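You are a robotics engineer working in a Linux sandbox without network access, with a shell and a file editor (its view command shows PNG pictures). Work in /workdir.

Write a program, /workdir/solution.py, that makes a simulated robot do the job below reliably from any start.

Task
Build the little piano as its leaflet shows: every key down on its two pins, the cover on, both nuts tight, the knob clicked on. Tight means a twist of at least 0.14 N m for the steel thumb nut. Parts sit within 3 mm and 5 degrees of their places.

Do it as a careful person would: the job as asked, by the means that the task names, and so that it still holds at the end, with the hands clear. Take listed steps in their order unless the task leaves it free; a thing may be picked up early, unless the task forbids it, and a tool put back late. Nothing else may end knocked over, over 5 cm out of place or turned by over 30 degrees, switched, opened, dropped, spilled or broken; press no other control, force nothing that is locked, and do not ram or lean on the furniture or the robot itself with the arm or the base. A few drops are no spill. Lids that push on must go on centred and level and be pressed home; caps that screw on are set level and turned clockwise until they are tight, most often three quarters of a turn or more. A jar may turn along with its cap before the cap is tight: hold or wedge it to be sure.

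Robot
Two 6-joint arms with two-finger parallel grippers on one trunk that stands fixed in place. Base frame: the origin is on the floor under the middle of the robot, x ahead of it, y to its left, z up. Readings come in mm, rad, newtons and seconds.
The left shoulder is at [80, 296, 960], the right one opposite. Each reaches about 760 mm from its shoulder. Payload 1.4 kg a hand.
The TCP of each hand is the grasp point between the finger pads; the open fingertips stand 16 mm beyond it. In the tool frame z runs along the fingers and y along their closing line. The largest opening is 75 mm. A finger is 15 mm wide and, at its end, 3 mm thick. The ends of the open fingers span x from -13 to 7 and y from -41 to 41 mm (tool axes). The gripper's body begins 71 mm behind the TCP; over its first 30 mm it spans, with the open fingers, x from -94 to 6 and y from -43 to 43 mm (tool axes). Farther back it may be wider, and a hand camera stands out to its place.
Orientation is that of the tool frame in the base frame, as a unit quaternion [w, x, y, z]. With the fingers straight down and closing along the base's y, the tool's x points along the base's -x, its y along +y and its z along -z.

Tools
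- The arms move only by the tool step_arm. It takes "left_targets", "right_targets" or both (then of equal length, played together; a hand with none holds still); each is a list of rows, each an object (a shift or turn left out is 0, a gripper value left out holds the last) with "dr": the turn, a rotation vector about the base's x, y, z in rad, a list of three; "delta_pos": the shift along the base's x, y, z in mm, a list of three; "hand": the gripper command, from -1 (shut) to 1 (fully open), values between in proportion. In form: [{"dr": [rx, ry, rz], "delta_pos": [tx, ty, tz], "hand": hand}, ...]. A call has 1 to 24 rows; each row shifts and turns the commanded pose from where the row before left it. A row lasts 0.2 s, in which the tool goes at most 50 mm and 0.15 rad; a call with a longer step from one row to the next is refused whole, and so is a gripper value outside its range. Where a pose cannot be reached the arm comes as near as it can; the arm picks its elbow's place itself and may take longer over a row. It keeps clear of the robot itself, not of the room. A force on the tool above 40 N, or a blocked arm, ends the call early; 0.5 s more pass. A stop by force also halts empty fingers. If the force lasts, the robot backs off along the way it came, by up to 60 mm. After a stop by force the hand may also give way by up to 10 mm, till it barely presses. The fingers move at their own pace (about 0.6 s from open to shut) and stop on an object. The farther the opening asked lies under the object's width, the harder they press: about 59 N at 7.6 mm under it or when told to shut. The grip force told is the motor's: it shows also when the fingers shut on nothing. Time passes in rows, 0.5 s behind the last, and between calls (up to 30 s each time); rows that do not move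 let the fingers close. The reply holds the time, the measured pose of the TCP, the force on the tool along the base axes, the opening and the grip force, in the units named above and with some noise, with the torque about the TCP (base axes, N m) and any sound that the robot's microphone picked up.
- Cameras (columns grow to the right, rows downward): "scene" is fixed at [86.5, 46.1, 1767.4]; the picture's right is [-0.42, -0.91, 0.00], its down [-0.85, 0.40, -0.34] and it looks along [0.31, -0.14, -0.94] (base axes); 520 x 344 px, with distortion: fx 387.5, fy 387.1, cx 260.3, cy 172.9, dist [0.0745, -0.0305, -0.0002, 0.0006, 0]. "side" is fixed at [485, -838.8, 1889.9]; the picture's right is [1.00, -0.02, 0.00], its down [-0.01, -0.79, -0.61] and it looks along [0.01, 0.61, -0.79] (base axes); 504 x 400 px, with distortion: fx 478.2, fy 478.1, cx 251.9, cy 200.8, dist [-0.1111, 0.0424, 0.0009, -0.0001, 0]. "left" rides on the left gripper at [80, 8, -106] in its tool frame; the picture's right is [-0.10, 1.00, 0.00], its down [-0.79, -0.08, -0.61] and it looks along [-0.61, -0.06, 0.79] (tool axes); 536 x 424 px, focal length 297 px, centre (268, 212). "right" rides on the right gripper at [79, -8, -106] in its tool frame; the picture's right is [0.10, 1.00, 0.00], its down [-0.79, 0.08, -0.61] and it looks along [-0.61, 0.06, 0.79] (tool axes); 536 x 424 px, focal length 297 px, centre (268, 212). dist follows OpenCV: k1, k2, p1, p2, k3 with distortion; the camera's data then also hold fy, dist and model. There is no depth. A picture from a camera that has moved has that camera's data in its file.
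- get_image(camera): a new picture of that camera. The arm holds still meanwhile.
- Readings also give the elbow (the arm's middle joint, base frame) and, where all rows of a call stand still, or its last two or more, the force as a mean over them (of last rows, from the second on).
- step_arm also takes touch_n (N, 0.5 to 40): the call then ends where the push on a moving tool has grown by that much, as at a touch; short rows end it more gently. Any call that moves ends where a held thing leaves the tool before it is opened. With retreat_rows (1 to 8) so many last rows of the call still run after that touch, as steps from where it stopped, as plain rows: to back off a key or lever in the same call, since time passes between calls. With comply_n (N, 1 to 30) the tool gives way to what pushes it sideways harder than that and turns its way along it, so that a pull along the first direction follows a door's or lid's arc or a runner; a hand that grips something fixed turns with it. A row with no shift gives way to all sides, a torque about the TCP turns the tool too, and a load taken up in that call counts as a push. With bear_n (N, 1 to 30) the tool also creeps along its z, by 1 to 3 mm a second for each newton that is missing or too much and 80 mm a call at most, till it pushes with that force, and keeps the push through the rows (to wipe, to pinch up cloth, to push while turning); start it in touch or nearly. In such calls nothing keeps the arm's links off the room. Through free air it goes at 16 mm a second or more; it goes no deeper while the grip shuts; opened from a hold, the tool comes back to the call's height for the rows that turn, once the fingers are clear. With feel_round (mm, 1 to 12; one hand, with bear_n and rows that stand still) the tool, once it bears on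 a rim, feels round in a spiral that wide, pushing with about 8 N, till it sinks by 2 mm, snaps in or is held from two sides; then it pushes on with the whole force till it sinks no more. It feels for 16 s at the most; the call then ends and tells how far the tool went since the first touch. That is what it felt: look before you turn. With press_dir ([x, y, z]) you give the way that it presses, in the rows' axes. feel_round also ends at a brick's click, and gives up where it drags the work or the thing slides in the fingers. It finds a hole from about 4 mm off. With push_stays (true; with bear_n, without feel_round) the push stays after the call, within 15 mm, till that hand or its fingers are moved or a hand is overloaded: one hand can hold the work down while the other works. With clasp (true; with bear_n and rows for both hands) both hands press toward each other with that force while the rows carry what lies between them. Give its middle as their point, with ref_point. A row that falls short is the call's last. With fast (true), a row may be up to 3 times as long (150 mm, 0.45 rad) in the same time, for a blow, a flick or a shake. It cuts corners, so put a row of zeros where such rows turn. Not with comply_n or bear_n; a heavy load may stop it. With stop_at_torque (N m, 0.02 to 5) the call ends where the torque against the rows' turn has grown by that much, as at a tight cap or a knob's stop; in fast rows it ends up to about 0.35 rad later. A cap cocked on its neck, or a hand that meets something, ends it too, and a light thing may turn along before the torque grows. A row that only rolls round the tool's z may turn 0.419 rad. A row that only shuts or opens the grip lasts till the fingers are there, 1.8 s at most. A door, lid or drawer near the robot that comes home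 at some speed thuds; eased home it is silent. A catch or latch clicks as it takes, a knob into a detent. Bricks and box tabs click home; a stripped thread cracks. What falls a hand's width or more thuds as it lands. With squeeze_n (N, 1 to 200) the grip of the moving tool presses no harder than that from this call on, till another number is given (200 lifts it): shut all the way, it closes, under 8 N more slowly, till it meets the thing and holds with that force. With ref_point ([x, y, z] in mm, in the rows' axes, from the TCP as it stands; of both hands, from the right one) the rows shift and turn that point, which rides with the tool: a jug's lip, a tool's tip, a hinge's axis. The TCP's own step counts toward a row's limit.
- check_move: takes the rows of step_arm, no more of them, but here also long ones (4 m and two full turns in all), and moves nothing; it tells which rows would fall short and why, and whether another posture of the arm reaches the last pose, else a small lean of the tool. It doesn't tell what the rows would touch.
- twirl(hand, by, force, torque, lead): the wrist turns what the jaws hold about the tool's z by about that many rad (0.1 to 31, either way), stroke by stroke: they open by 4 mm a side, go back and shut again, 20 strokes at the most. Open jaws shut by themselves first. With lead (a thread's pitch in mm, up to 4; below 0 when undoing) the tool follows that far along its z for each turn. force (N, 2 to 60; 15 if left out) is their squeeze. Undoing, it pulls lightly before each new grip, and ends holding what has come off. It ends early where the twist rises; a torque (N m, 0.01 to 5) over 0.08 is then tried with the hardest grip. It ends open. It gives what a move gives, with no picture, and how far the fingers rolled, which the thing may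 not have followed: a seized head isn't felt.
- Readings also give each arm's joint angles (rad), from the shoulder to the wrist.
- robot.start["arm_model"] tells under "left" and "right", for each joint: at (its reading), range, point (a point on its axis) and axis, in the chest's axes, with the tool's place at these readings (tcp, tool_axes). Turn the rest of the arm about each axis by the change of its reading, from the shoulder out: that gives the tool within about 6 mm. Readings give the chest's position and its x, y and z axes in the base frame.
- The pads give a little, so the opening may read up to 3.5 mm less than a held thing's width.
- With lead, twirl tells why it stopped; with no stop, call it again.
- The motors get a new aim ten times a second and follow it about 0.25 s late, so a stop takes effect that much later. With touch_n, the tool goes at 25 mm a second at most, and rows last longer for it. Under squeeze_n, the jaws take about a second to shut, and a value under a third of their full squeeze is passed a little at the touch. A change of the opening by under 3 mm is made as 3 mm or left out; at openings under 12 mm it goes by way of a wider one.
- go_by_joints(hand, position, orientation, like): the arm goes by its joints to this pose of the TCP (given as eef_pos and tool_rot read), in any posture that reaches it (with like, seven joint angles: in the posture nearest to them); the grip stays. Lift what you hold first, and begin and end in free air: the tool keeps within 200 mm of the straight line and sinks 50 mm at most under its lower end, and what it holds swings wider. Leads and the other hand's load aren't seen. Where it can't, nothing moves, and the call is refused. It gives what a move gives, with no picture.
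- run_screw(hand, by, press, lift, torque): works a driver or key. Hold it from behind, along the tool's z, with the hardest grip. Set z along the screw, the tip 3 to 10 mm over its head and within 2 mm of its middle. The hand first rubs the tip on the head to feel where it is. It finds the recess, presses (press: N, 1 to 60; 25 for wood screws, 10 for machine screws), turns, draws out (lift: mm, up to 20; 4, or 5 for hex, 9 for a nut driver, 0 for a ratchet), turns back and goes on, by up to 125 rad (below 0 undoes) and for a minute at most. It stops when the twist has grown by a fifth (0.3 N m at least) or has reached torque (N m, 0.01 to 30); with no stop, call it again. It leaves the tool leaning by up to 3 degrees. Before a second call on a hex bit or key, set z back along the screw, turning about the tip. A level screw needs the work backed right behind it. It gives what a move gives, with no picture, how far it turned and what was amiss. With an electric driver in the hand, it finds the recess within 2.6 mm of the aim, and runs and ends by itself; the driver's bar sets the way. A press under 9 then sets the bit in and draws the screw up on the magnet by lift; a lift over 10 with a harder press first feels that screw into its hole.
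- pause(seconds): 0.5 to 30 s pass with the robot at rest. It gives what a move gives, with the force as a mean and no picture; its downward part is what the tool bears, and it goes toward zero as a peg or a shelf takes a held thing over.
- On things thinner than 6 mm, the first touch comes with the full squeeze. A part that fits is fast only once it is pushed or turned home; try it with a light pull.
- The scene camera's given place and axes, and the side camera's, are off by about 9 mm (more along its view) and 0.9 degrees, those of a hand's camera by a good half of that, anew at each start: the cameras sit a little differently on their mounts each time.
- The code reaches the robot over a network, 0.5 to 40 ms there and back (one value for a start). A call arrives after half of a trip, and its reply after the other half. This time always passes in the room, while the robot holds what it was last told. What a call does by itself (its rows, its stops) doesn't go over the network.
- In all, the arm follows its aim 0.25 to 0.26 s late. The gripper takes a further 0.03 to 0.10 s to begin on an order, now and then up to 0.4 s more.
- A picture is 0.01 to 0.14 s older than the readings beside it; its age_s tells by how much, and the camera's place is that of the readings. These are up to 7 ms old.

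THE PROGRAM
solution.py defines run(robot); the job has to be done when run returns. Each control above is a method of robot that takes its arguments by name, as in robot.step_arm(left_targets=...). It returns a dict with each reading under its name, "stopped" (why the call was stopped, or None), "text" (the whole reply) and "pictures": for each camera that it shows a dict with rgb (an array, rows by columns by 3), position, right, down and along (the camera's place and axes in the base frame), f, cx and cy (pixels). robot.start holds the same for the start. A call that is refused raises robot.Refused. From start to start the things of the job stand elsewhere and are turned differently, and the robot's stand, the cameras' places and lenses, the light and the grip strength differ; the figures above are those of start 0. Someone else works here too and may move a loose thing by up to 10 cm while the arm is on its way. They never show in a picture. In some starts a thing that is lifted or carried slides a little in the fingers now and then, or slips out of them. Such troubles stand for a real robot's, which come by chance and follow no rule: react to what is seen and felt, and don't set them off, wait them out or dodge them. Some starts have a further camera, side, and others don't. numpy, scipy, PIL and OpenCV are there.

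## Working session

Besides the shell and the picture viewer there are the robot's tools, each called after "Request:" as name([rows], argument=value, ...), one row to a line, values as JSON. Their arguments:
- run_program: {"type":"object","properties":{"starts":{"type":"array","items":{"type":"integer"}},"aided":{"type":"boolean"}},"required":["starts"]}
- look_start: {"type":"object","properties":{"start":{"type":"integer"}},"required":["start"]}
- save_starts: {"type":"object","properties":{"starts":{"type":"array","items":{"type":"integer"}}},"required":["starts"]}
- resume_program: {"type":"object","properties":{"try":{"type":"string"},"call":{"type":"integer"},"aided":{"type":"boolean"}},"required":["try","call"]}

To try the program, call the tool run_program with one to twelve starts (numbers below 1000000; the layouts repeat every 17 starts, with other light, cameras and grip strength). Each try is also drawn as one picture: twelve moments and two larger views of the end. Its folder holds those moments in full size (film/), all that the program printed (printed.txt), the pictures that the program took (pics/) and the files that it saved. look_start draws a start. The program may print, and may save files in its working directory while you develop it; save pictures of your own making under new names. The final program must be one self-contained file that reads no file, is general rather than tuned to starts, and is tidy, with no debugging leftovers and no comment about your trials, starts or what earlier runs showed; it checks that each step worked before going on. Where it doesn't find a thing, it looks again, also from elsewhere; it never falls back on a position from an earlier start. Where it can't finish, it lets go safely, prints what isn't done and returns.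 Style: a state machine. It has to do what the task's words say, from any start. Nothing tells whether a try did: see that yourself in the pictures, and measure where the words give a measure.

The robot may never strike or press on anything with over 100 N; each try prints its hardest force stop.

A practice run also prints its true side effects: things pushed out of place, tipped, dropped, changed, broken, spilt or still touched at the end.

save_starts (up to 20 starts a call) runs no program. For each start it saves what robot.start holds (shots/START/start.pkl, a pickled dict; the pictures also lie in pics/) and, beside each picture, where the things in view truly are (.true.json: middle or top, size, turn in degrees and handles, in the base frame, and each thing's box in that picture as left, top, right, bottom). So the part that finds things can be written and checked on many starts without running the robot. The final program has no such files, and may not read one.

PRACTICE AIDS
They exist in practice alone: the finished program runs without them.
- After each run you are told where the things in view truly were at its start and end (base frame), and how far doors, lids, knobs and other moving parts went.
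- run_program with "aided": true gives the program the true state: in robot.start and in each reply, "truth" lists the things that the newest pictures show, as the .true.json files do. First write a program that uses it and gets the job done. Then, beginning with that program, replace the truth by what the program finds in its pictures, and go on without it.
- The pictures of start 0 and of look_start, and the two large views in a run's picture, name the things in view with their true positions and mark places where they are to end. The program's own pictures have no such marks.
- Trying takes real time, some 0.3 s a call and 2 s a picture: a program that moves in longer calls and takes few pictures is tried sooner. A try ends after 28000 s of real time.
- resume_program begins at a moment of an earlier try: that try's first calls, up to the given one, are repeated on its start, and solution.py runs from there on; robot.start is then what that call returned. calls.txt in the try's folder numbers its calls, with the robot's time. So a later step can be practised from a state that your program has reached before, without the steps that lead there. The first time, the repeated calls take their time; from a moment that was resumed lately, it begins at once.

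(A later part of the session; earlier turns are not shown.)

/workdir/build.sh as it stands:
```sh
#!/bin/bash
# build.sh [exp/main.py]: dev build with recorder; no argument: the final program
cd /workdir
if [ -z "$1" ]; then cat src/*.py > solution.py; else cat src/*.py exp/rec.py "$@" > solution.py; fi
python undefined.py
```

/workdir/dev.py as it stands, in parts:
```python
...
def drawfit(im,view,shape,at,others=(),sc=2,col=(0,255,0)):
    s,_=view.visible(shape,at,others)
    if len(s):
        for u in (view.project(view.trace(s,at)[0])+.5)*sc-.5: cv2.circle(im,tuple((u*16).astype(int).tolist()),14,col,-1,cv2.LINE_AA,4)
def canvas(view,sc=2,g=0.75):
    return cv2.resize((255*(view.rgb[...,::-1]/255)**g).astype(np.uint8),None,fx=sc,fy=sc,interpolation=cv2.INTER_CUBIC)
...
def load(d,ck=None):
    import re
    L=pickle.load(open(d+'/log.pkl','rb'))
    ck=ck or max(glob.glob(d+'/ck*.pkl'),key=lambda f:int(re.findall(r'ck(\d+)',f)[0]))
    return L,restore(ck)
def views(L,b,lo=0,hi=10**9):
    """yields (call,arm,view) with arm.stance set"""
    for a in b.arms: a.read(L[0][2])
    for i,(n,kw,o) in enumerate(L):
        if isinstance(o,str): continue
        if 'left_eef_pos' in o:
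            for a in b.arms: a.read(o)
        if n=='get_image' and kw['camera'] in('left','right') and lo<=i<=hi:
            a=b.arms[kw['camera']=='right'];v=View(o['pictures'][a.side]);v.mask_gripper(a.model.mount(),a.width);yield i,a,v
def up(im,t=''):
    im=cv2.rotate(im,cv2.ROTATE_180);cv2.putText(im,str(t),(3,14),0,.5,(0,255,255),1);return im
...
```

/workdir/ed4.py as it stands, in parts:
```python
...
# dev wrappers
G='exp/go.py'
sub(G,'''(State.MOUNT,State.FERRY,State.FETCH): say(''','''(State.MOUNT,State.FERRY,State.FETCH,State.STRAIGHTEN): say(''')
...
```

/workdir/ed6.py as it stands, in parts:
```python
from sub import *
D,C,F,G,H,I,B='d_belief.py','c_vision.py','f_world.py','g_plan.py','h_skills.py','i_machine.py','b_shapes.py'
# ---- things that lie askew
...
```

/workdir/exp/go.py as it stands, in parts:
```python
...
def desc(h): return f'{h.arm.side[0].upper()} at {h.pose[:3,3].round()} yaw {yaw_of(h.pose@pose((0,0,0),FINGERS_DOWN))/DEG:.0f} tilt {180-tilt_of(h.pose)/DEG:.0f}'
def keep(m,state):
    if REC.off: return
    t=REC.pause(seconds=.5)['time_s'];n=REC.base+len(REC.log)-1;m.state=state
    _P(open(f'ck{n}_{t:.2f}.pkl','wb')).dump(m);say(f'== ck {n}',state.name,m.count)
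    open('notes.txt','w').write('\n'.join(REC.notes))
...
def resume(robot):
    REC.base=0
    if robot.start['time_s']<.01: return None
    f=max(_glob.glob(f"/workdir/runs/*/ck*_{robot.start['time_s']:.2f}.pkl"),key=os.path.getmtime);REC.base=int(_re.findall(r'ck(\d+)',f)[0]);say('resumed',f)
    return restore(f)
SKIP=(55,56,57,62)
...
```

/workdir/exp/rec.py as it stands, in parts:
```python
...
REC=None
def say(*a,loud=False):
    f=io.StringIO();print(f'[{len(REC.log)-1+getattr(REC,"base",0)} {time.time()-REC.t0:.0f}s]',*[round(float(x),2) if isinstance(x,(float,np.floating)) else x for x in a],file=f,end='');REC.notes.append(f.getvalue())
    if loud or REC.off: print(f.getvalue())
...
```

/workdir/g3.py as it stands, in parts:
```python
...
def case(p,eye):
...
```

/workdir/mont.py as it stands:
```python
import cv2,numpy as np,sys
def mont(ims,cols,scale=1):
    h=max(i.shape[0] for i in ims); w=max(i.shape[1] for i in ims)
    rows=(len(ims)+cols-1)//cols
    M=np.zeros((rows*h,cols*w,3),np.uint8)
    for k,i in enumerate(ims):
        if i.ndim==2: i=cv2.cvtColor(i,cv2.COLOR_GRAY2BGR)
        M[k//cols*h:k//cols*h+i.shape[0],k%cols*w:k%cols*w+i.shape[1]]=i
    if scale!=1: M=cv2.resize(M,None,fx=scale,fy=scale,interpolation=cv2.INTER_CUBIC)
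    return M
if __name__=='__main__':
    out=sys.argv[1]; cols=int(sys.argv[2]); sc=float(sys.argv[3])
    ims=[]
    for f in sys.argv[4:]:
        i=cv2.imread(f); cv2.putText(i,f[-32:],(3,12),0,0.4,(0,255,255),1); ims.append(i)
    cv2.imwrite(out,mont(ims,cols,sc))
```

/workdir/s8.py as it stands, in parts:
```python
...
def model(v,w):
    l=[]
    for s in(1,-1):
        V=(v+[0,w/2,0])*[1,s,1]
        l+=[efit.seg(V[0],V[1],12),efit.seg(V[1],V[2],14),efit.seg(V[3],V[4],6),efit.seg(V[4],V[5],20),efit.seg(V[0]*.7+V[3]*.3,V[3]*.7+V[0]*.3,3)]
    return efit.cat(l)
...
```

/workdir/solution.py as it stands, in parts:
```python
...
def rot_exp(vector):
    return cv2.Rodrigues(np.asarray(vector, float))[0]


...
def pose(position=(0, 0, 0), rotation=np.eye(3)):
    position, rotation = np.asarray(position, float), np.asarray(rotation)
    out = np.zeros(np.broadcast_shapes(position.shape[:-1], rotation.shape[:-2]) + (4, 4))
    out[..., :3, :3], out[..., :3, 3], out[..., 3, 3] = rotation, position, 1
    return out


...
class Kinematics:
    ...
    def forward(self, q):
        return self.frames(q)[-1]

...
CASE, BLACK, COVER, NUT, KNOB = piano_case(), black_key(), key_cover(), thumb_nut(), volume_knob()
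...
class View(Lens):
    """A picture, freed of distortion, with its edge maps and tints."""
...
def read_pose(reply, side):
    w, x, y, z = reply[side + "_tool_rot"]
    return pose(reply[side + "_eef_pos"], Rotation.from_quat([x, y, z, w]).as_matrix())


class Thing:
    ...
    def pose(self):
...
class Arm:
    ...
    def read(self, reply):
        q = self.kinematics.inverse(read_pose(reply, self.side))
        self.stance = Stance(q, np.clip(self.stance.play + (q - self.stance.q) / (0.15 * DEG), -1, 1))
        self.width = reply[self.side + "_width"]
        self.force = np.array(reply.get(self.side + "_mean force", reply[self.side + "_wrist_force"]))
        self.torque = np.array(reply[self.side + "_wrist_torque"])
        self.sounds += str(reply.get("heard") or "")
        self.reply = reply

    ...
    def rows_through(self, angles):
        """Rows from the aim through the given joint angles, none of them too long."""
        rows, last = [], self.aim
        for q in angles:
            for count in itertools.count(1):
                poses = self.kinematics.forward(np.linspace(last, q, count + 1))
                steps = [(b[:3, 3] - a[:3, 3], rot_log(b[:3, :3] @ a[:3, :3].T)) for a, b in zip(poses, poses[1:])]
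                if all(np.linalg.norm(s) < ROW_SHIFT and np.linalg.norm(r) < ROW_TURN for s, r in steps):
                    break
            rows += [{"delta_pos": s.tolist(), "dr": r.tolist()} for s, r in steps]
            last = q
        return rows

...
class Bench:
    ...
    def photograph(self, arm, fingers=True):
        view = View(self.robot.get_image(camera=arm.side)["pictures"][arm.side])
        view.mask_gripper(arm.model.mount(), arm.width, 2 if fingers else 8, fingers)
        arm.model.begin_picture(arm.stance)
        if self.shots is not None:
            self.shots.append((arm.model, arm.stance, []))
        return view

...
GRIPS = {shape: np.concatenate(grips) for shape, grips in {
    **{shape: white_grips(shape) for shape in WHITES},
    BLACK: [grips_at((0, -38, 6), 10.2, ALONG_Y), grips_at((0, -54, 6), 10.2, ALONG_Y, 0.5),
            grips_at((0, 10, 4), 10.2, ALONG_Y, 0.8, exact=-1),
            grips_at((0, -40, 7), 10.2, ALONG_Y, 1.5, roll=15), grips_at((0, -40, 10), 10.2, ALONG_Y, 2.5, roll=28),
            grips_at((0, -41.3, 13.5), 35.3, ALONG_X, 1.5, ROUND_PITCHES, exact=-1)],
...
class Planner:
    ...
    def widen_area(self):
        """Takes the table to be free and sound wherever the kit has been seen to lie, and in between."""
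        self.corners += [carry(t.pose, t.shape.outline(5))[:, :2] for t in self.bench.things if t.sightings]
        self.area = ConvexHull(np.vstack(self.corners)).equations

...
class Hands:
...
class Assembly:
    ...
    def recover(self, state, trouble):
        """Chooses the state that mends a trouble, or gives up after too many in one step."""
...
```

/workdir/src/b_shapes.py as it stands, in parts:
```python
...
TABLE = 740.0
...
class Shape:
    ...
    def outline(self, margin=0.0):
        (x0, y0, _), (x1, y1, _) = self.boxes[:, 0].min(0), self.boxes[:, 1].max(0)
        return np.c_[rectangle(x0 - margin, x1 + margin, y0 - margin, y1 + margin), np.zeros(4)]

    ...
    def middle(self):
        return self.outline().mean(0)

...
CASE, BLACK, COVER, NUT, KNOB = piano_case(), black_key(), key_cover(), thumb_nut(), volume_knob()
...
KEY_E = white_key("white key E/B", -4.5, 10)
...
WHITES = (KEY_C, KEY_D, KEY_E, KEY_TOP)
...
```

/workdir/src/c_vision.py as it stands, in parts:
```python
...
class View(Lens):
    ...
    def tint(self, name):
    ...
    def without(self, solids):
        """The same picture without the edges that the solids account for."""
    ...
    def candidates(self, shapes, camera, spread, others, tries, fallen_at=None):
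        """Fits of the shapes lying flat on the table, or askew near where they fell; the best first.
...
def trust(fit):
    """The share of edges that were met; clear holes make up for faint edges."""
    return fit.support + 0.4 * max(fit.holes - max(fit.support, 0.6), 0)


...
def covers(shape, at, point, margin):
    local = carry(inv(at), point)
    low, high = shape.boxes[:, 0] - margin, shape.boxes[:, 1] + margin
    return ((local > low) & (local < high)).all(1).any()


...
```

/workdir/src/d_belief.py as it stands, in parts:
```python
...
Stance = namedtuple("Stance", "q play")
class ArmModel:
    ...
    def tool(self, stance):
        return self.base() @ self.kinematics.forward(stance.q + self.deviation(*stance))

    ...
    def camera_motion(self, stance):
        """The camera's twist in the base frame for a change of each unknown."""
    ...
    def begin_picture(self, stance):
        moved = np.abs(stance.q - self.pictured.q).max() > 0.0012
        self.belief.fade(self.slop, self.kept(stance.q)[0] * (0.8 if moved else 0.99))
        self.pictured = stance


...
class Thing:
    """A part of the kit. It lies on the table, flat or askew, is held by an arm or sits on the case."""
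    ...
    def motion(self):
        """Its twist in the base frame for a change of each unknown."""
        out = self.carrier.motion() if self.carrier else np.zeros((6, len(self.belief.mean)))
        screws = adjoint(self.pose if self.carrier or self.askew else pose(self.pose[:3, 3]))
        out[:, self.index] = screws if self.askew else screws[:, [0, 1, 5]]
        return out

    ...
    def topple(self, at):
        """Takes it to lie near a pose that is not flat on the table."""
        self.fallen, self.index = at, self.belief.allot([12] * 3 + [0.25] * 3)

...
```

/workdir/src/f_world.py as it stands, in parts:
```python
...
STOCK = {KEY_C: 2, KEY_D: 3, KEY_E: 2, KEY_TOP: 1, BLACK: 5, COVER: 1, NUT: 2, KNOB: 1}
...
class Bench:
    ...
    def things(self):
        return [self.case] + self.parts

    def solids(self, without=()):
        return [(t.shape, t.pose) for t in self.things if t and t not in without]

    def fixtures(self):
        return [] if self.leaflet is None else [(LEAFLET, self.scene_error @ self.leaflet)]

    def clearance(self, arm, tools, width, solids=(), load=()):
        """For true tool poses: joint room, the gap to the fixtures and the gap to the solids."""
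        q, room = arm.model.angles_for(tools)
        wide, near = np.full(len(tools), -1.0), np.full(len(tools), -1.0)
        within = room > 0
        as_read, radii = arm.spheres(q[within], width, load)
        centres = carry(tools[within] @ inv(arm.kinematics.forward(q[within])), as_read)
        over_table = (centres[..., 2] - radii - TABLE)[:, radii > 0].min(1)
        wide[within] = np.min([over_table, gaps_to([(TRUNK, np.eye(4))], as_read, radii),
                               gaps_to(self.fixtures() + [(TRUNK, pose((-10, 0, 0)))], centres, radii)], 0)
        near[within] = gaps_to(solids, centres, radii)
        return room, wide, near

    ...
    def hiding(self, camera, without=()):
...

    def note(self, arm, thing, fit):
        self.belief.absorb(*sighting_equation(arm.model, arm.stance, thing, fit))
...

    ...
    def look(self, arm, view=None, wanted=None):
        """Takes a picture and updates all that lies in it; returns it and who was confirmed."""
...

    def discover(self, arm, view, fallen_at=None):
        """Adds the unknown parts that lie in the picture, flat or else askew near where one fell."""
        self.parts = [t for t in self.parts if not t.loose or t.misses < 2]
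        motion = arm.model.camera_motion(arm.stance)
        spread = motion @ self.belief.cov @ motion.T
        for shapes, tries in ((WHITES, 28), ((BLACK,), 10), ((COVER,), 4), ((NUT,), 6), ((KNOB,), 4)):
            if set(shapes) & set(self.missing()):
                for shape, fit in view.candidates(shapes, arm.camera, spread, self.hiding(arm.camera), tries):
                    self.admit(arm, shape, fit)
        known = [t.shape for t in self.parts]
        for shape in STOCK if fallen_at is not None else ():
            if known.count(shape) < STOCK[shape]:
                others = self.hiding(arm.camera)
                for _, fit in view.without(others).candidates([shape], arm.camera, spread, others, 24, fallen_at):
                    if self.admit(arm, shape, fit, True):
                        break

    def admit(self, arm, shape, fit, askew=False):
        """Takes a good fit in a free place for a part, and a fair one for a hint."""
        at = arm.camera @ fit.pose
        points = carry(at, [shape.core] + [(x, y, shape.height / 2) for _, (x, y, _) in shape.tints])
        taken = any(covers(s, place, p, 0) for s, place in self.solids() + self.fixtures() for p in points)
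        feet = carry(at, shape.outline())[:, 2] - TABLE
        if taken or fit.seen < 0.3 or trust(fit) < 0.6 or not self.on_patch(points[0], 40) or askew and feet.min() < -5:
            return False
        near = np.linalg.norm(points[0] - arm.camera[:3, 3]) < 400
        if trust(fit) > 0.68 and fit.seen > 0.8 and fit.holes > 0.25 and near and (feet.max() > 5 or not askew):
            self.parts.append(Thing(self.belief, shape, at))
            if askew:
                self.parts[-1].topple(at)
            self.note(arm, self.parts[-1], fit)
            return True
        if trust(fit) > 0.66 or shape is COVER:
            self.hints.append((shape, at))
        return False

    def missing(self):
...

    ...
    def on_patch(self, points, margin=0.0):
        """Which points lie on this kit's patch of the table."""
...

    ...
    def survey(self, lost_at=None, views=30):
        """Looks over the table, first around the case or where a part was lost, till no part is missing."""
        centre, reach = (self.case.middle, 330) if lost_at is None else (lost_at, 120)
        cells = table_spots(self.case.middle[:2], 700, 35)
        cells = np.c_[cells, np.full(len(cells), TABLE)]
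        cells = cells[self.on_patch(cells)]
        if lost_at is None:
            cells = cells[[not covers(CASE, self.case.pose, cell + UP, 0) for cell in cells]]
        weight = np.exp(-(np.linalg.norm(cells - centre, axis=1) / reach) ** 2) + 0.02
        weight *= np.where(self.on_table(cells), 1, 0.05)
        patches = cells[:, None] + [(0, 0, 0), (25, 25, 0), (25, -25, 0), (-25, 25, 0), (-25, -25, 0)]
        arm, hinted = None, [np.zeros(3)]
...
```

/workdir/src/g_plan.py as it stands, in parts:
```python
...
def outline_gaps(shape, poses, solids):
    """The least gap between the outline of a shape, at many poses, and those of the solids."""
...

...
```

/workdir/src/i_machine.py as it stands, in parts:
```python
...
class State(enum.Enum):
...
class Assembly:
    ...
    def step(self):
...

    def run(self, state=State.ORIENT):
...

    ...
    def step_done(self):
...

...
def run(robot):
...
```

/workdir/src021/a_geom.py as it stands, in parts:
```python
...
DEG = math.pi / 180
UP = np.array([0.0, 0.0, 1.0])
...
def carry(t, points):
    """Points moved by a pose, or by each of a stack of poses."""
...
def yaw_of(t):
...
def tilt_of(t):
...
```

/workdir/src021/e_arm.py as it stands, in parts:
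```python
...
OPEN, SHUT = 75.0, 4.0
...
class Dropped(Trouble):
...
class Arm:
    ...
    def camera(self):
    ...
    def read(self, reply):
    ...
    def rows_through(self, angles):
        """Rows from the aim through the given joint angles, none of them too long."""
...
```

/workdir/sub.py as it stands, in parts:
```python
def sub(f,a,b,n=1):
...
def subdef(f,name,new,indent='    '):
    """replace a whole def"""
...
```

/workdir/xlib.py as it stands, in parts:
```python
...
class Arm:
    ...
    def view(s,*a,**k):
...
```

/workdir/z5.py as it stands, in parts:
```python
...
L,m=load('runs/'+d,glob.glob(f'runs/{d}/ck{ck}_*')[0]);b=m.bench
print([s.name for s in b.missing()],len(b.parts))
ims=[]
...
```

View /workdir/v/a.png

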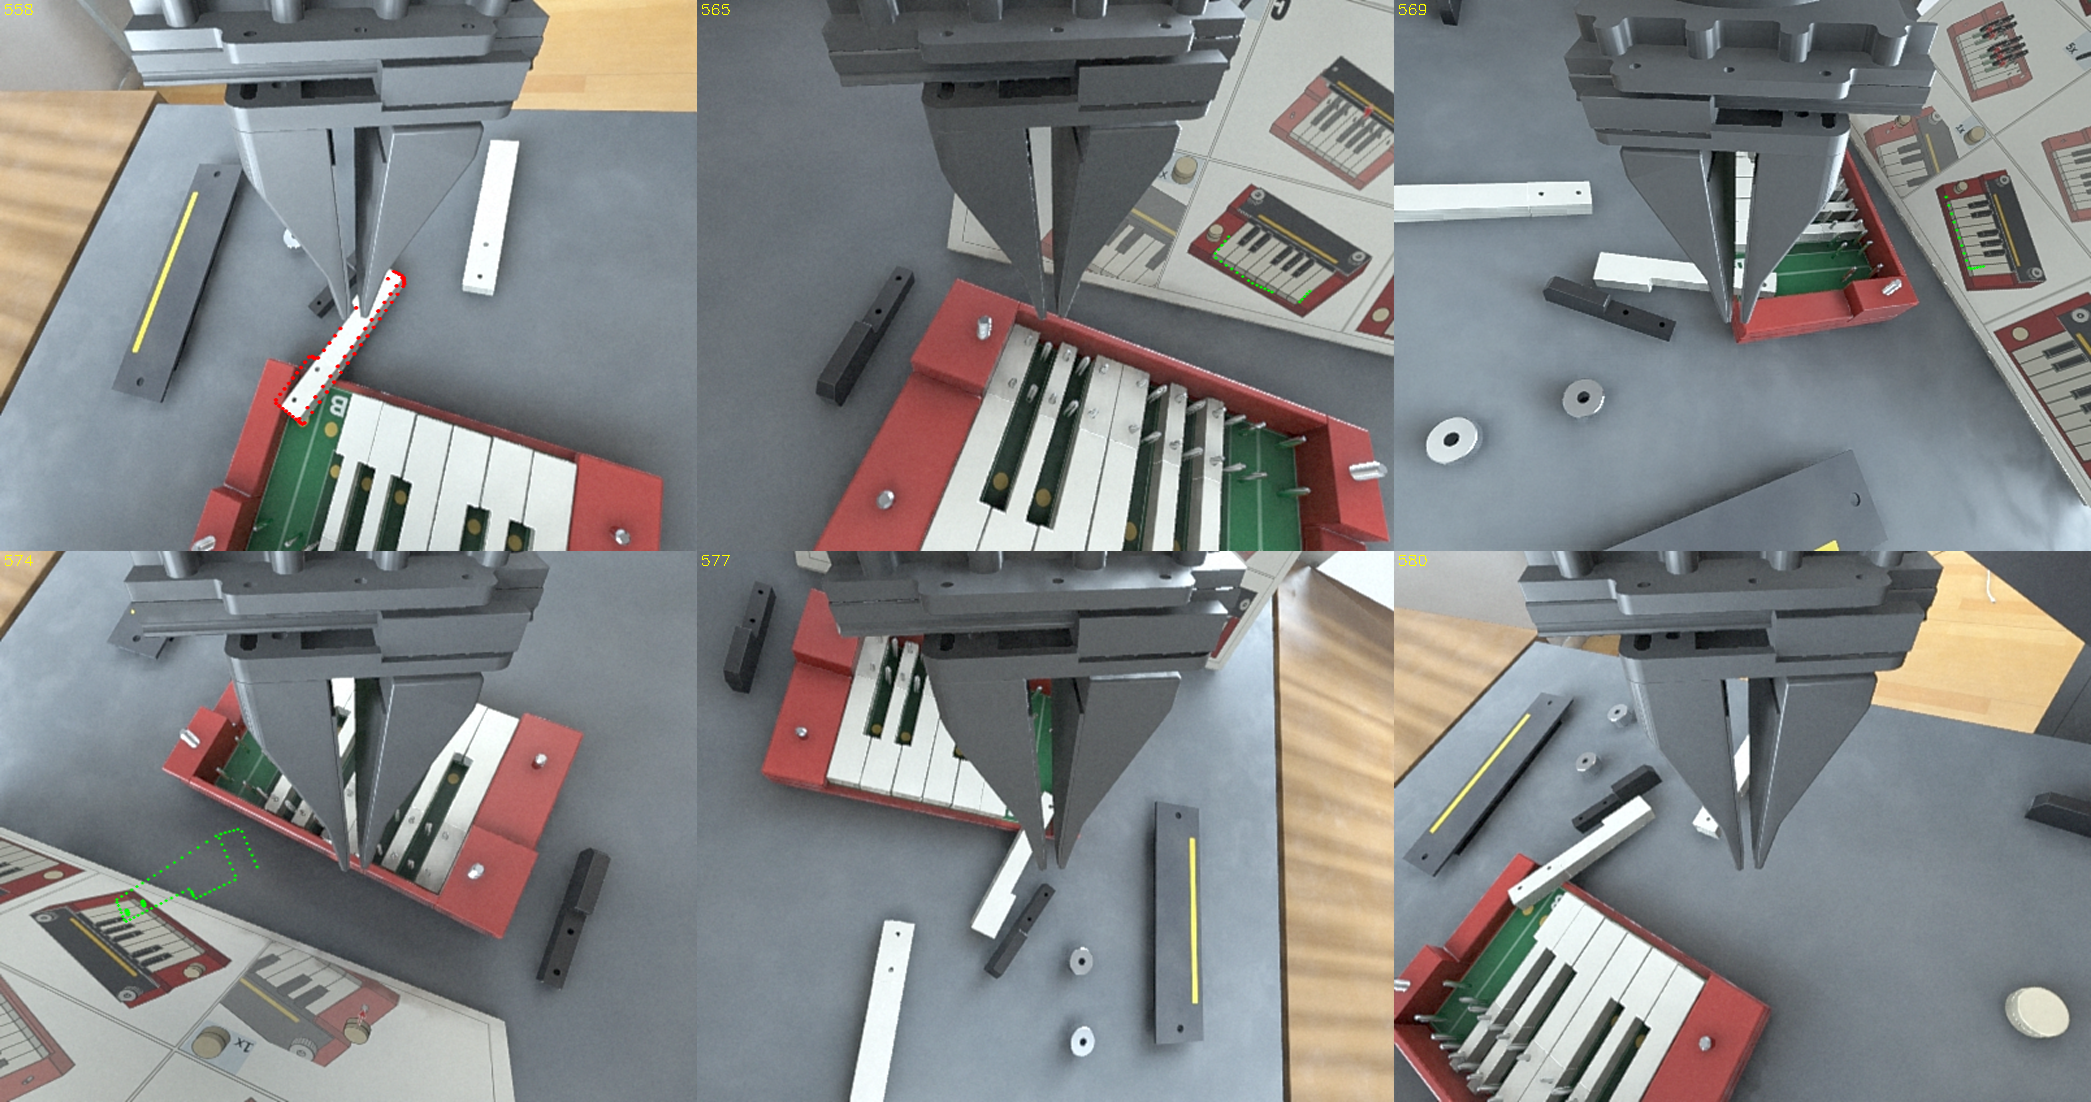

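```bash
cd /workdir && cat > z6.py <<'E'
from dev import *
L,m=load('runs/021_start51',glob.glob('runs/021_start51/ck656_*')[0]);b=m.bench;lost=np.r_[531,31,740.]
ims=[]
for i,a,v in views(L,b,551,590):
    a.model.begin_picture(a.stance);_,seen=b.look(a,v)
    if i in (558,569,577,580,589):
        others=b.hiding(a.camera);w=v.without(others);motion=a.model.camera_motion(a.stance);spread=motion@b.belief.cov@motion.T
        C=w.candidates([KEY_E],a.camera,spread,others,24,lost)
        print(i,b.case in seen,[(carry(a.camera@f.pose,KEY_E.middle).round().tolist(),round(yaw_of(a.camera@f.pose)/DEG),round(tilt_of(a.camera@f.pose)/DEG),round(f.support,2),round(f.holes,2),round(f.seen,2)) for _,f in C[:4]])
        im=canvas(v,1.3);im[cv2.resize(v.tint('light').astype(np.uint8),im.shape[1::-1])>0,0]=0
        if C: drawfit(im,v,KEY_E,C[0][1].pose,others,sc=1.3,col=(0,0,255))
        ims.append(up(im,i))
cv2.imwrite('v/a.png',mont(ims,3))
E
python z6.py | sed 's/np.float64//g'
```

```text
558 True [([516.0, 4.0, 753.0], 118, 13, (0.84), 0.5, (0.59)), ([515.0, 4.0, 754.0], 118, 13, (0.75), 0.5, (0.73)), ([515.0, 4.0, 756.0], 118, 15, (0.75), 0.5, (0.73)), ([516.0, 5.0, 757.0], 108, 14, (0.75), 0.5, (0.54))]
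569 True [([650.0, 182.0, 748.0], 62, 8, (0.68), (0.53), (0.22)), ([514.0, 5.0, 752.0], -62, 16, (0.63), 0.5, (0.6)), ([514.0, 3.0, 757.0], -63, 20, (0.54), 0.5, (0.61)), ([673.0, 130.0, 779.0], -124, 16, (0.52), (0.38), (0.98))]
577 True [([510.0, 10.0, 763.0], -61, 12, (0.66), 0.5, (0.57)), ([514.0, 5.0, 752.0], -59, 13, (0.63), 0.5, (0.6)), ([513.0, 7.0, 753.0], -58, 7, (0.61), 0.5, (0.57)), ([512.0, 8.0, 756.0], -60, 3, (0.58), 0.5, (0.57))]
580 True [([516.0, 2.0, 750.0], 119, 12, (0.61), (0.01), (1.0)), ([516.0, 3.0, 750.0], 117, 9, (0.6), (0.01), (1.0)), ([515.0, 3.0, 751.0], 115, 7, (0.6), (0.01), (1.0)), ([516.0, 3.0, 750.0], 116, 9, (0.6), (0.01), (1.0))]
589 True [([568.0, 80.0, 758.0], 142, 26, (0.58), 0.5, (0.23)), ([674.0, 140.0, 776.0], -134, 13, (0.55), (0.38), (0.74)), ([515.0, 2.0, 760.0], -57, 10, (0.61), (0.07), (0.54)), ([675.0, 171.0, 746.0], 65, 13, (0.56), 0.5, (0.28))]
```

View /workdir/v/a.png

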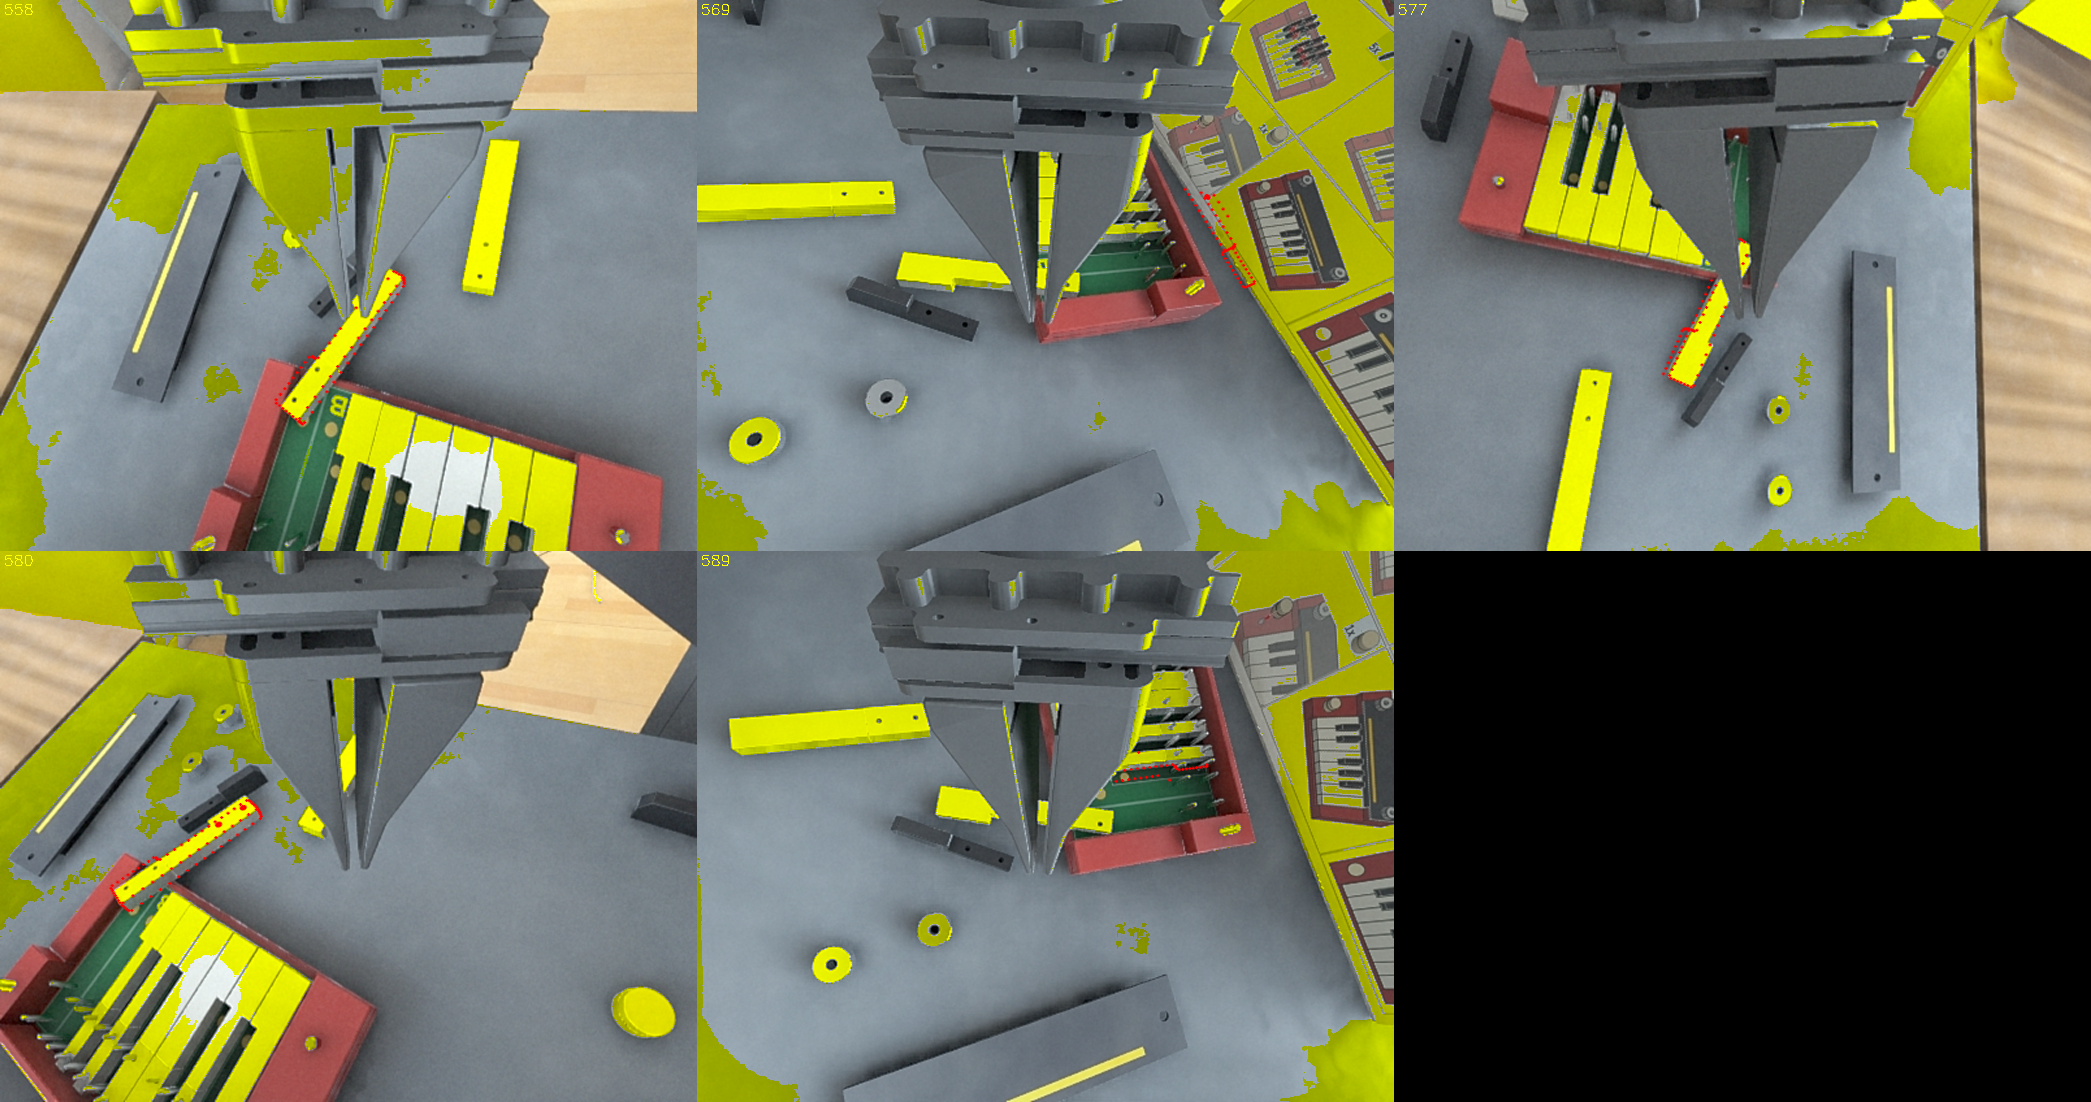

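```bash
cd /workdir && python - <<'E'
from sub import *
subdef('f_world.py','discover','''
    def discover(self, arm, view, fallen_at=None):
        """Adds the unknown parts that lie in the picture, flat or else askew near where one fell."""
        self.parts = [t for t in self.parts if not t.loose or t.misses < 2]
        motion = arm.model.camera_motion(arm.stance)
        spread = motion @ self.belief.cov @ motion.T
        for shapes, tries in ((WHITES, 28), ((BLACK,), 10), ((COVER,), 4), ((NUT,), 6), ((KNOB,), 4)):
            if set(shapes) & set(self.missing()):
                for shape, fit in view.candidates(shapes, arm.camera, spread, self.hiding(arm.camera), tries):
                    self.admit(arm, shape, fit)
        known, others = [t.shape for t in self.parts], self.hiding(arm.camera)
        for shape in STOCK if fallen_at is not None else ():
            if known.count(shape) < STOCK[shape]:
                for _, fit in view.without(others).candidates([shape], arm.camera, spread, others, 24, fallen_at):
                    if self.may_rest(shape, arm.camera @ fit.pose) and self.admit(arm, shape, fit, True):
                        break

    def may_rest(self, shape, at):
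        """Whether a part that is not flat on the table could lie at a pose, on other things."""
        feet = carry(at, shape.outline())[:, 2] - TABLE
        under = [carry(at, (*point[:2], 4)) for _, point in shape.tints]
        clash = any(covers(s, place, p, 0) for s, place in self.solids() for p in under)
        borne = outline_gaps(shape, at[None], self.solids())[0] < 3
        clear = outline_gaps(shape, at[None], self.fixtures())[0] > 0
        return borne and clear and not clash and -5 < feet.min() < 45 and feet.max() > 5 and tilt_of(at) < 0.55
''')
subdef('f_world.py','admit','''
    def admit(self, arm, shape, fit, askew=False):
        """Takes a good fit in a free place for a part, and a fair one for a hint."""
        at = arm.camera @ fit.pose
        points = carry(at, [shape.core] + [(x, y, shape.height / 2) for _, (x, y, _) in shape.tints])
        taken = any(covers(s, place, p, 0) for s, place in self.solids() + self.fixtures() for p in points)
        if taken or fit.seen < 0.3 or trust(fit) < 0.6 or not self.on_patch(points[0], 40):
            return False
        near = np.linalg.norm(points[0] - arm.camera[:3, 3]) < 400
        if trust(fit) > 0.68 and fit.seen > 0.8 and fit.holes > (0.45 if askew else 0.25) and near:
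            self.parts.append(Thing(self.belief, shape, at))
            if askew:
                self.parts[-1].topple(at)
            self.note(arm, self.parts[-1], fit)
            return True
        if trust(fit) > 0.66 or shape is COVER:
            self.hints.append((shape, at))
        return False
''')
sub('f_world.py','''        over_table = (centres[..., 2] - radii - TABLE)[:, radii > 0].min(1)
''','''        heights = centres[..., 2] - radii - TABLE
        over_table = np.where((radii > 0) | (heights < 0.5), heights, 40).min(1)
''')
sub('f_world.py','''        centre, reach = (self.case.middle, 330) if lost_at is None else (lost_at, 120)
''','''        self.parts = [t for t in self.parts if t.sightings or not t.askew]
        centre, reach = (self.case.middle, 330) if lost_at is None else (lost_at, 120)
''')
E
sed -e 's/^print(\[s.name/STOCK[KEY_C]+=1;STOCK[KEY_E]-=1;print([s.name/' z5.py > z5b.py; python z5b.py 021_start51 656 551 640 531 31 | cut -c1-230
```

```text
['white key C/F'] 16
553 270 6.6 new [('white key C/F', True)] hints [] [([515.9, 3.0, 749.2], 10.9, False, 0)]
558 283 0.2 new [] hints [] [([516.0, 2.8, 749.5], 10.1, True, 0)]
560 302 0.2 new [] hints [] [([516.0, 2.7, 749.5], 10.1, False, 0)]
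563 259 0.2 new [] hints [] [([516.0, 2.5, 749.8], 9.7, True, 0)]
565 249 0.2 new [] hints [] [([516.0, 2.5, 749.8], 9.7, False, 0)]
569 293 0.2 new [] hints [] [([516.0, 2.5, 749.7], 9.7, True, 0)]
574 319 0.1 new [] hints [] [([516.0, 2.5, 749.7], 9.7, False, 0)]
577 331 0.2 new [] hints [] [([516.0, 2.4, 749.8], 9.7, True, 0)]
580 336 0.2 new [] hints [] [([516.0, 2.3, 749.9], 9.5, True, 0)]
585 296 0.1 new [] hints [] [([516.0, 2.3, 749.9], 9.5, False, 0)]
589 296 0.2 new [] hints [] [([515.9, 2.3, 749.9], 9.5, True, 0)]
592 499 0.1 new [] hints [] [([515.9, 2.3, 749.9], 9.5, False, 0)]
596 501 0.1 new [] hints [] [([515.9, 2.3, 749.9], 9.5, False, 0)]
598 473 0.1 new [] hints [] [([515.9, 2.3, 749.9], 9.5, False, 0)]
600 446 0.1 new [] hints [] [([515.9, 2.4, 749.9], 9.5, False, 0)]
605 264 0.2 new [] hints [] [([515.9, 2.3, 749.8], 9.5, True, 0)]
608 243 0.1 new [] hints [] [([515.9, 2.3, 749.8], 9.5, False, 0)]
611 418 0.1 new [] hints [] [([516.0, 2.4, 749.8], 9.5, True, 0)]
616 205 0.1 new [] hints [] [([516.0, 2.4, 749.8], 9.5, False, 0)]
621 353 0.1 new [] hints [] [([516.0, 2.4, 749.8], 9.5, False, 0)]
625 559 0.1 new [] hints [] [([516.0, 2.4, 749.8], 9.5, False, 0)]
628 347 0.1 new [] hints [] [([516.0, 2.4, 749.8], 9.5, False, 0)]
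630 316 0.1 new [] hints [] [([516.0, 2.4, 749.8], 9.5, False, 0)]
633 571 0.1 new [] hints [] [([516.0, 2.4, 749.8], 9.5, False, 0)]
636 370 0.1 new [] hints [] [([516.0, 2.5, 749.8], 9.5, False, 0)]
638 311 0.1 new [] hints [] [([516.0, 2.5, 749.8], 9.5, False, 0)]
```

View /workdir/v/a.png

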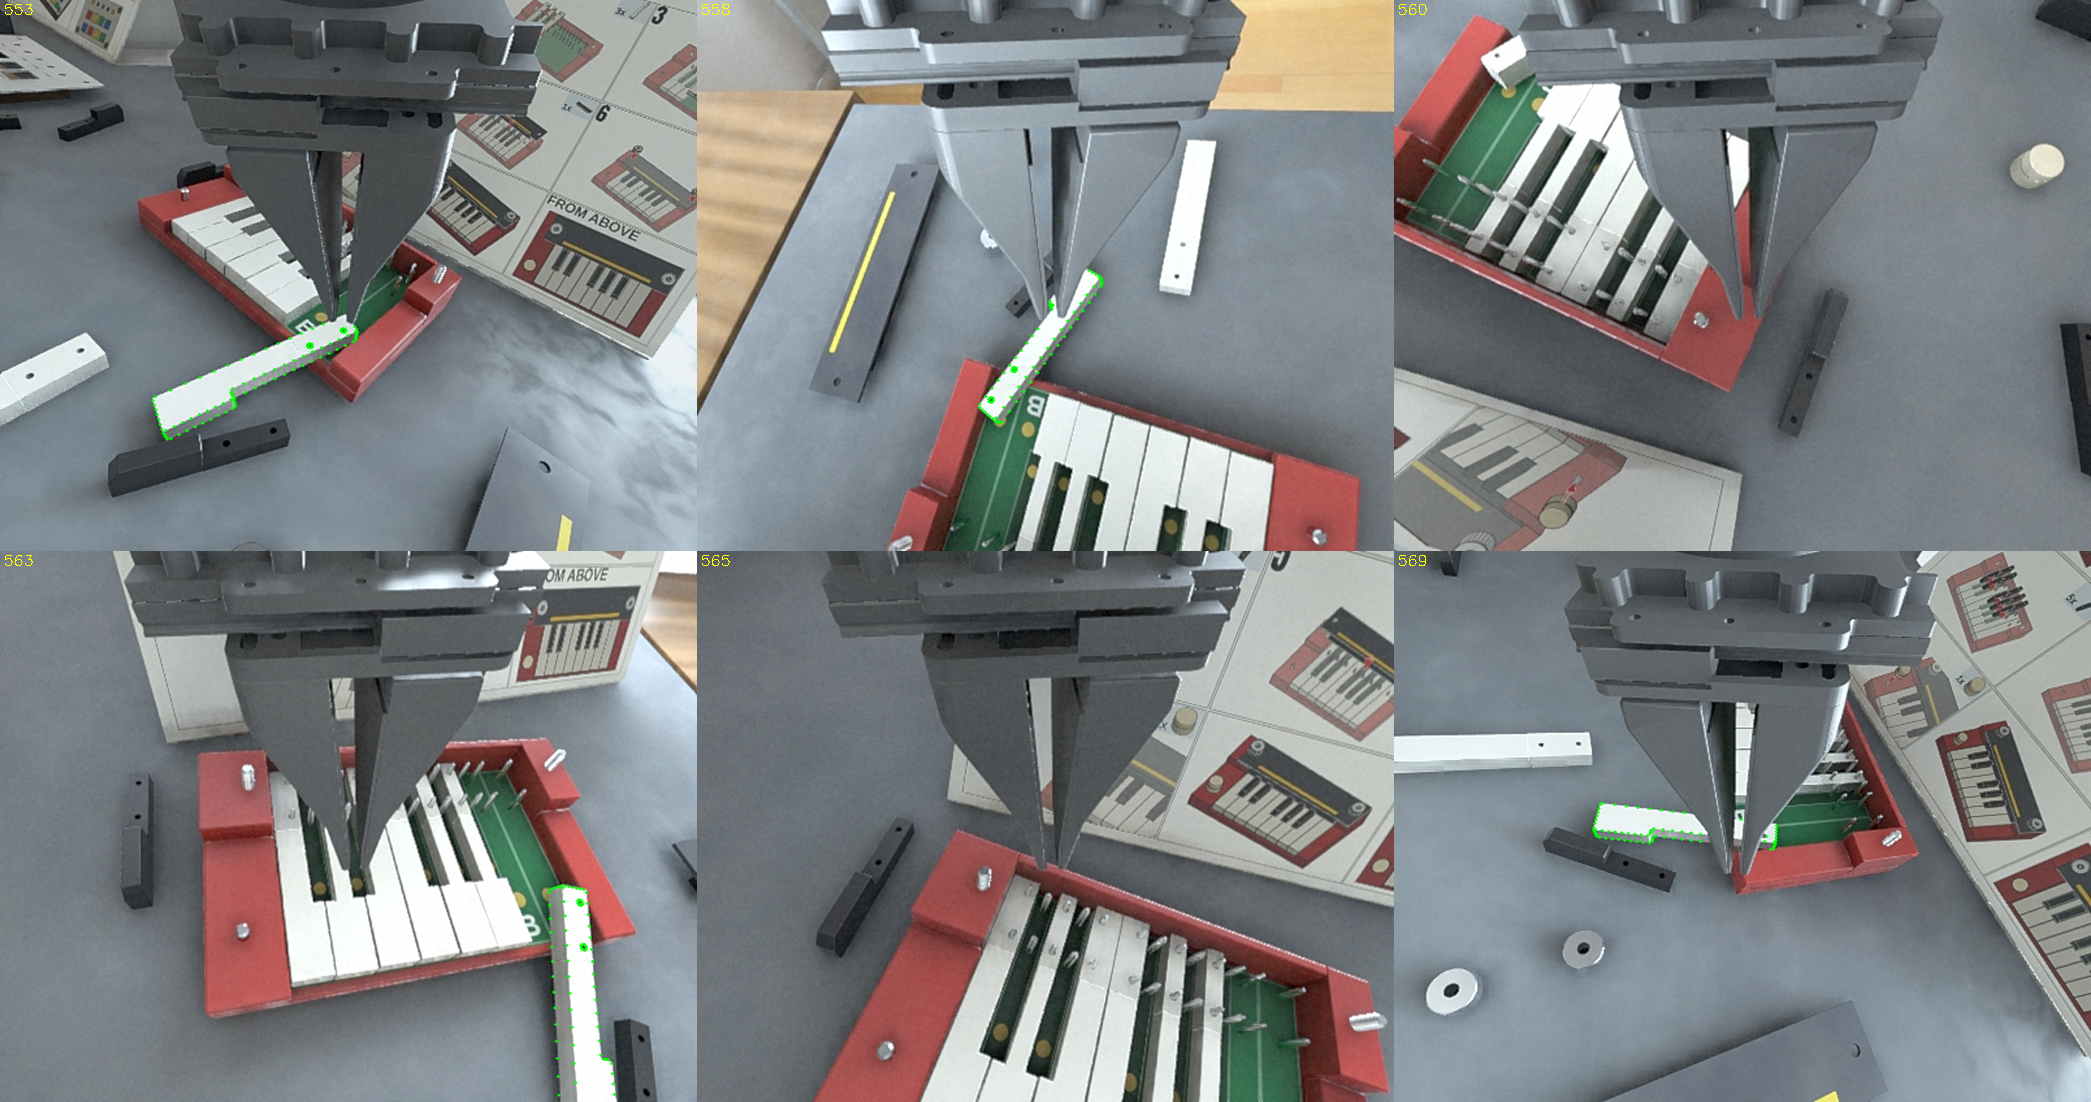

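```bash
cd /workdir && python - <<'E'
s=open('exp/go.py').read()
i=s.index('SKIP=')
s=s[:i]+'''SKIP=(69,);DROP=(68,69,74)
_N=int(_re.findall(r'start(\\d+)',os.getcwd()+'start0')[0]);_rng=np.random.default_rng(_N)
def drop_tests():
    fly,play,survey,choose=Bench.fly,Arm.play,Bench.survey,Assembly.choose
    def fly2(b,arm,goal,width=None):
        arm.letgo=bool(arm.held) and _rng.random()<(.8 if _N in SKIP else .6)
        try: fly(b,arm,goal,width)
        finally: arm.letgo=False
    def play2(a,angles,width=None,rest=0,**o):
        if not getattr(a,'letgo',0) or not 6<len(angles)<25: return play(a,angles,width,rest,**o)
        k=int(_rng.integers(2,len(angles)-2));head=len(a.rows_through(angles[:k]));rows=a.rows_through(angles[:k+3]);rows[head]['hand']=float(min(2*(a.width+16)/OPEN-1,1))
        for j in range(0,len(rows),24): a.read(a.robot.step_arm(**{a.side+'_targets':rows[j:j+24]}))
        a.aim=angles[k+2];t=a.held;at=a.model.tool(Stance(angles[k],0.))@t.grip
        say('DROPTEST',t.shape.name,(carry(at,t.shape.middle)-TABLE*UP).round(),k,len(angles));raise Dropped(t)
    def survey2(b,lost_at=None,views=30):
        r=survey(b,lost_at,views if lost_at is None else 7)
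        if not r and lost_at is not None:
            for s in b.missing(): say('GIVEUP',s.name);STOCK[s]-=1
        say('  askew',[(t.shape.name,t.middle.round(),round(tilt_of(t.pose)/DEG)) for t in b.parts if t.askew])
        return r
    def choose2(m):
        while m.count<17 and not any(t.loose and t.shape is m.step.shape for t in m.bench.parts): m.step_done()
        return choose(m)
    Bench.fly,Arm.play,Bench.survey,Assembly.choose=fly2,play2,survey2,choose2
def main(robot):
    m=resume(robot)
    if _N in DROP: drop_tests()
    if m is None: m=Assembly(robot);m.state=State.ORIENT;m.count=13*(_N in SKIP)
    try: m.run(m.state)
    finally: say('END count',m.count,'troubles',m.troubles,loud=True)
'''
s=s.replace("def keep(m,state):\n    if REC.off: return\n","def keep(m,state):\n    if REC.off: return\n    if _N in DROP and time.time()-REC.t0>3600: raise RuntimeError('time')\n")
open('exp/go.py','w').write(s)
E
./build.sh exp/go.py; cat off.py | head -40; grep -n "samples) < 16" src/*.py; python - <<'E'
from dev import *
for s in (NUT,KNOB): print(s.name,len(s.samples))
E
```

```text
# replays a recorded try offline: python off.py runs/xxx  (uses current solution.py)
import pickle,sys,numpy as np
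class Off:
    offline=1
    class Refused(Exception): pass
    class End(BaseException): pass
    def __init__(s,d): s.L=pickle.load(open(d+'/log.pkl','rb'));s.start=s.L[0][2];s.i=0
    def __getattr__(s,name):
        def call(**kw):
            s.i+=1
            if s.i>=len(s.L) or s.L[s.i][0]!=name: raise s.End(f'diverged at {s.i} {name}')
            o=s.L[s.i][2]
            if isinstance(o,str): raise s.Refused(o)
            return o
        return call
if __name__=='__main__':
    G={'__name__':'solution'};exec(compile(open(sys.argv[2] if len(sys.argv)>2 else 'solution.py').read(),'solution.py','exec'),G);G['run'](Off(sys.argv[1]))
src/f_world.py:159:        if len(samples) < 16 or share < least_share:
nut 74
knob 54
```

```bash
cd /workdir && cat > z7.py <<'E'
# smoke test: kinematic fake robot, pictures from a log; exercises code paths for exceptions only
from dev import *
L,m=load('runs/021_start54',glob.glob('runs/021_start54/ck*')[0]);b=m.bench
m.planner.corners=[];m.planner.widen_area()
import re
cks=sorted(glob.glob('runs/021_start54/ck*'),key=lambda f:int(re.findall(r'ck(\d+)',f)[0]))
L,m=load('runs/021_start54',cks[0]);b=m.bench;m.planner.corners=[];m.planner.widen_area()
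class Kin:
    def __init__(s): s.aim={a.side:a.kinematics.forward(a.aim) for a in b.arms};s.w={a.side:a.width for a in b.arms};s.n=0
    def rep(s):
        o={'stopped':None,'text':'','time_s':0}
        for k,T in s.aim.items():
            x,y,z,w=Rotation.from_matrix(T[:3,:3]).as_quat();o.update({k+'_eef_pos':T[:3,3],k+'_tool_rot':[w,x,y,z],k+'_width':s.w[k],k+'_wrist_force':[0,0,0],k+'_wrist_torque':[0,0,0]})
        return o
    def step_arm(s,**kw):
        s.n+=1
        for k in s.aim:
            for r in kw.get(k+'_targets',[]):
                s.aim[k]=pose(s.aim[k][:3,3]+r['delta_pos'],rot_exp(r.get('dr',[0,0,0]))@s.aim[k][:3,:3])
                if 'hand' in r:
                    s.w[k]=(r['hand']+1)*37.5
                    if s.w[k]<1 and m.plan and m.state in(State.MOUNT,State.FERRY): s.w[k]=GRIPS[m.plan[0].shape]['width'][m.plan[1].number]-1
                    if s.w[k]<1 and m.state is State.MOVE_CASE: s.w[k]=GRIPS[CASE]['width'][m.plan[0].number]-1
                    if s.w[k]<1 and m.state is State.TIGHTEN: s.w[k]=20
        return s.rep()
    def pause(s,**k): return s.rep()
    def get_image(s,camera): return {'pictures':L[0][2]['pictures']}
R=Kin();b.robot=R
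for a in b.arms: a.robot=R
look=Bench.look
Bench.look=lambda s,arm,view=None,wanted=None:(view or s.photograph(arm),[s.case]+s.parts)
View.fit=lambda *a,**k:None
Hands.press_down=lambda *a:0.
Hands.screw=lambda *a:True
Hands.snap_on=lambda *a:True
st=State.CHOOSE
while st is not State.END:
    m.state=st
    try: st=getattr(m,st.name.lower())()
    except Trouble as t: print('T',t);st=m.recover(st,t)
    print(st.name[:3],end=' ',flush=True)
print(m.count,R.n)
b.parts.pop(0);b.survey(b.case.middle,2);print('ok')
E
timeout 500 python z7.py; cd /tmp && timeout 200 python /workdir/off.py /workdir/runs/021_start54 /workdir/solution.py 2>&1 | tail -4 | cut -c1-200
```

```text
MOU SET SET CHO MOU SET SET CHO MOU SET SET CHO MOU SET SET CHO MOU SET SET CHO MOU SET SET CHO MOU SET SET CHO MOU SET SET CHO MOU SET SET CHO MOU SET SET CHO MOU SET SET CHO MOV CHO MOU SET SET CHO MOU SET SET CHO FER CHO MOU SET SET CHO FER CHO MOU TIG CHO FET SUR CHO T no nut was found
SUR CHO T no nut was found
SUR CHO T no nut was found
SUR CHO T no nut was found
SUR CHO T no nut was found
SUR CHO T no nut was found
SUR CHO T no nut was found
SUR CHO T no nut was found
SUR CHO T no nut was found
SUR CHO T no nut was found
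SUR CHO T no nut was found
FIN Stopped because no nut was found. Not done: nut, knob
END 15 1322
ok
  File "/workdir/off.py", line 11, in call
    if s.i>=len(s.L) or s.L[s.i][0]!=name: raise s.End(f'diverged at {s.i} {name}')
                                           ^^^^^^^^^^^^^^^^^^^^^^^^^^^^^^^^^^^^^^^^
Off.End: diverged at 56 step_arm
```

```bash
cd /workdir; rm -rf src022; cp -r src src022; ./build.sh exp/go.py
```

```text
(no output)
```

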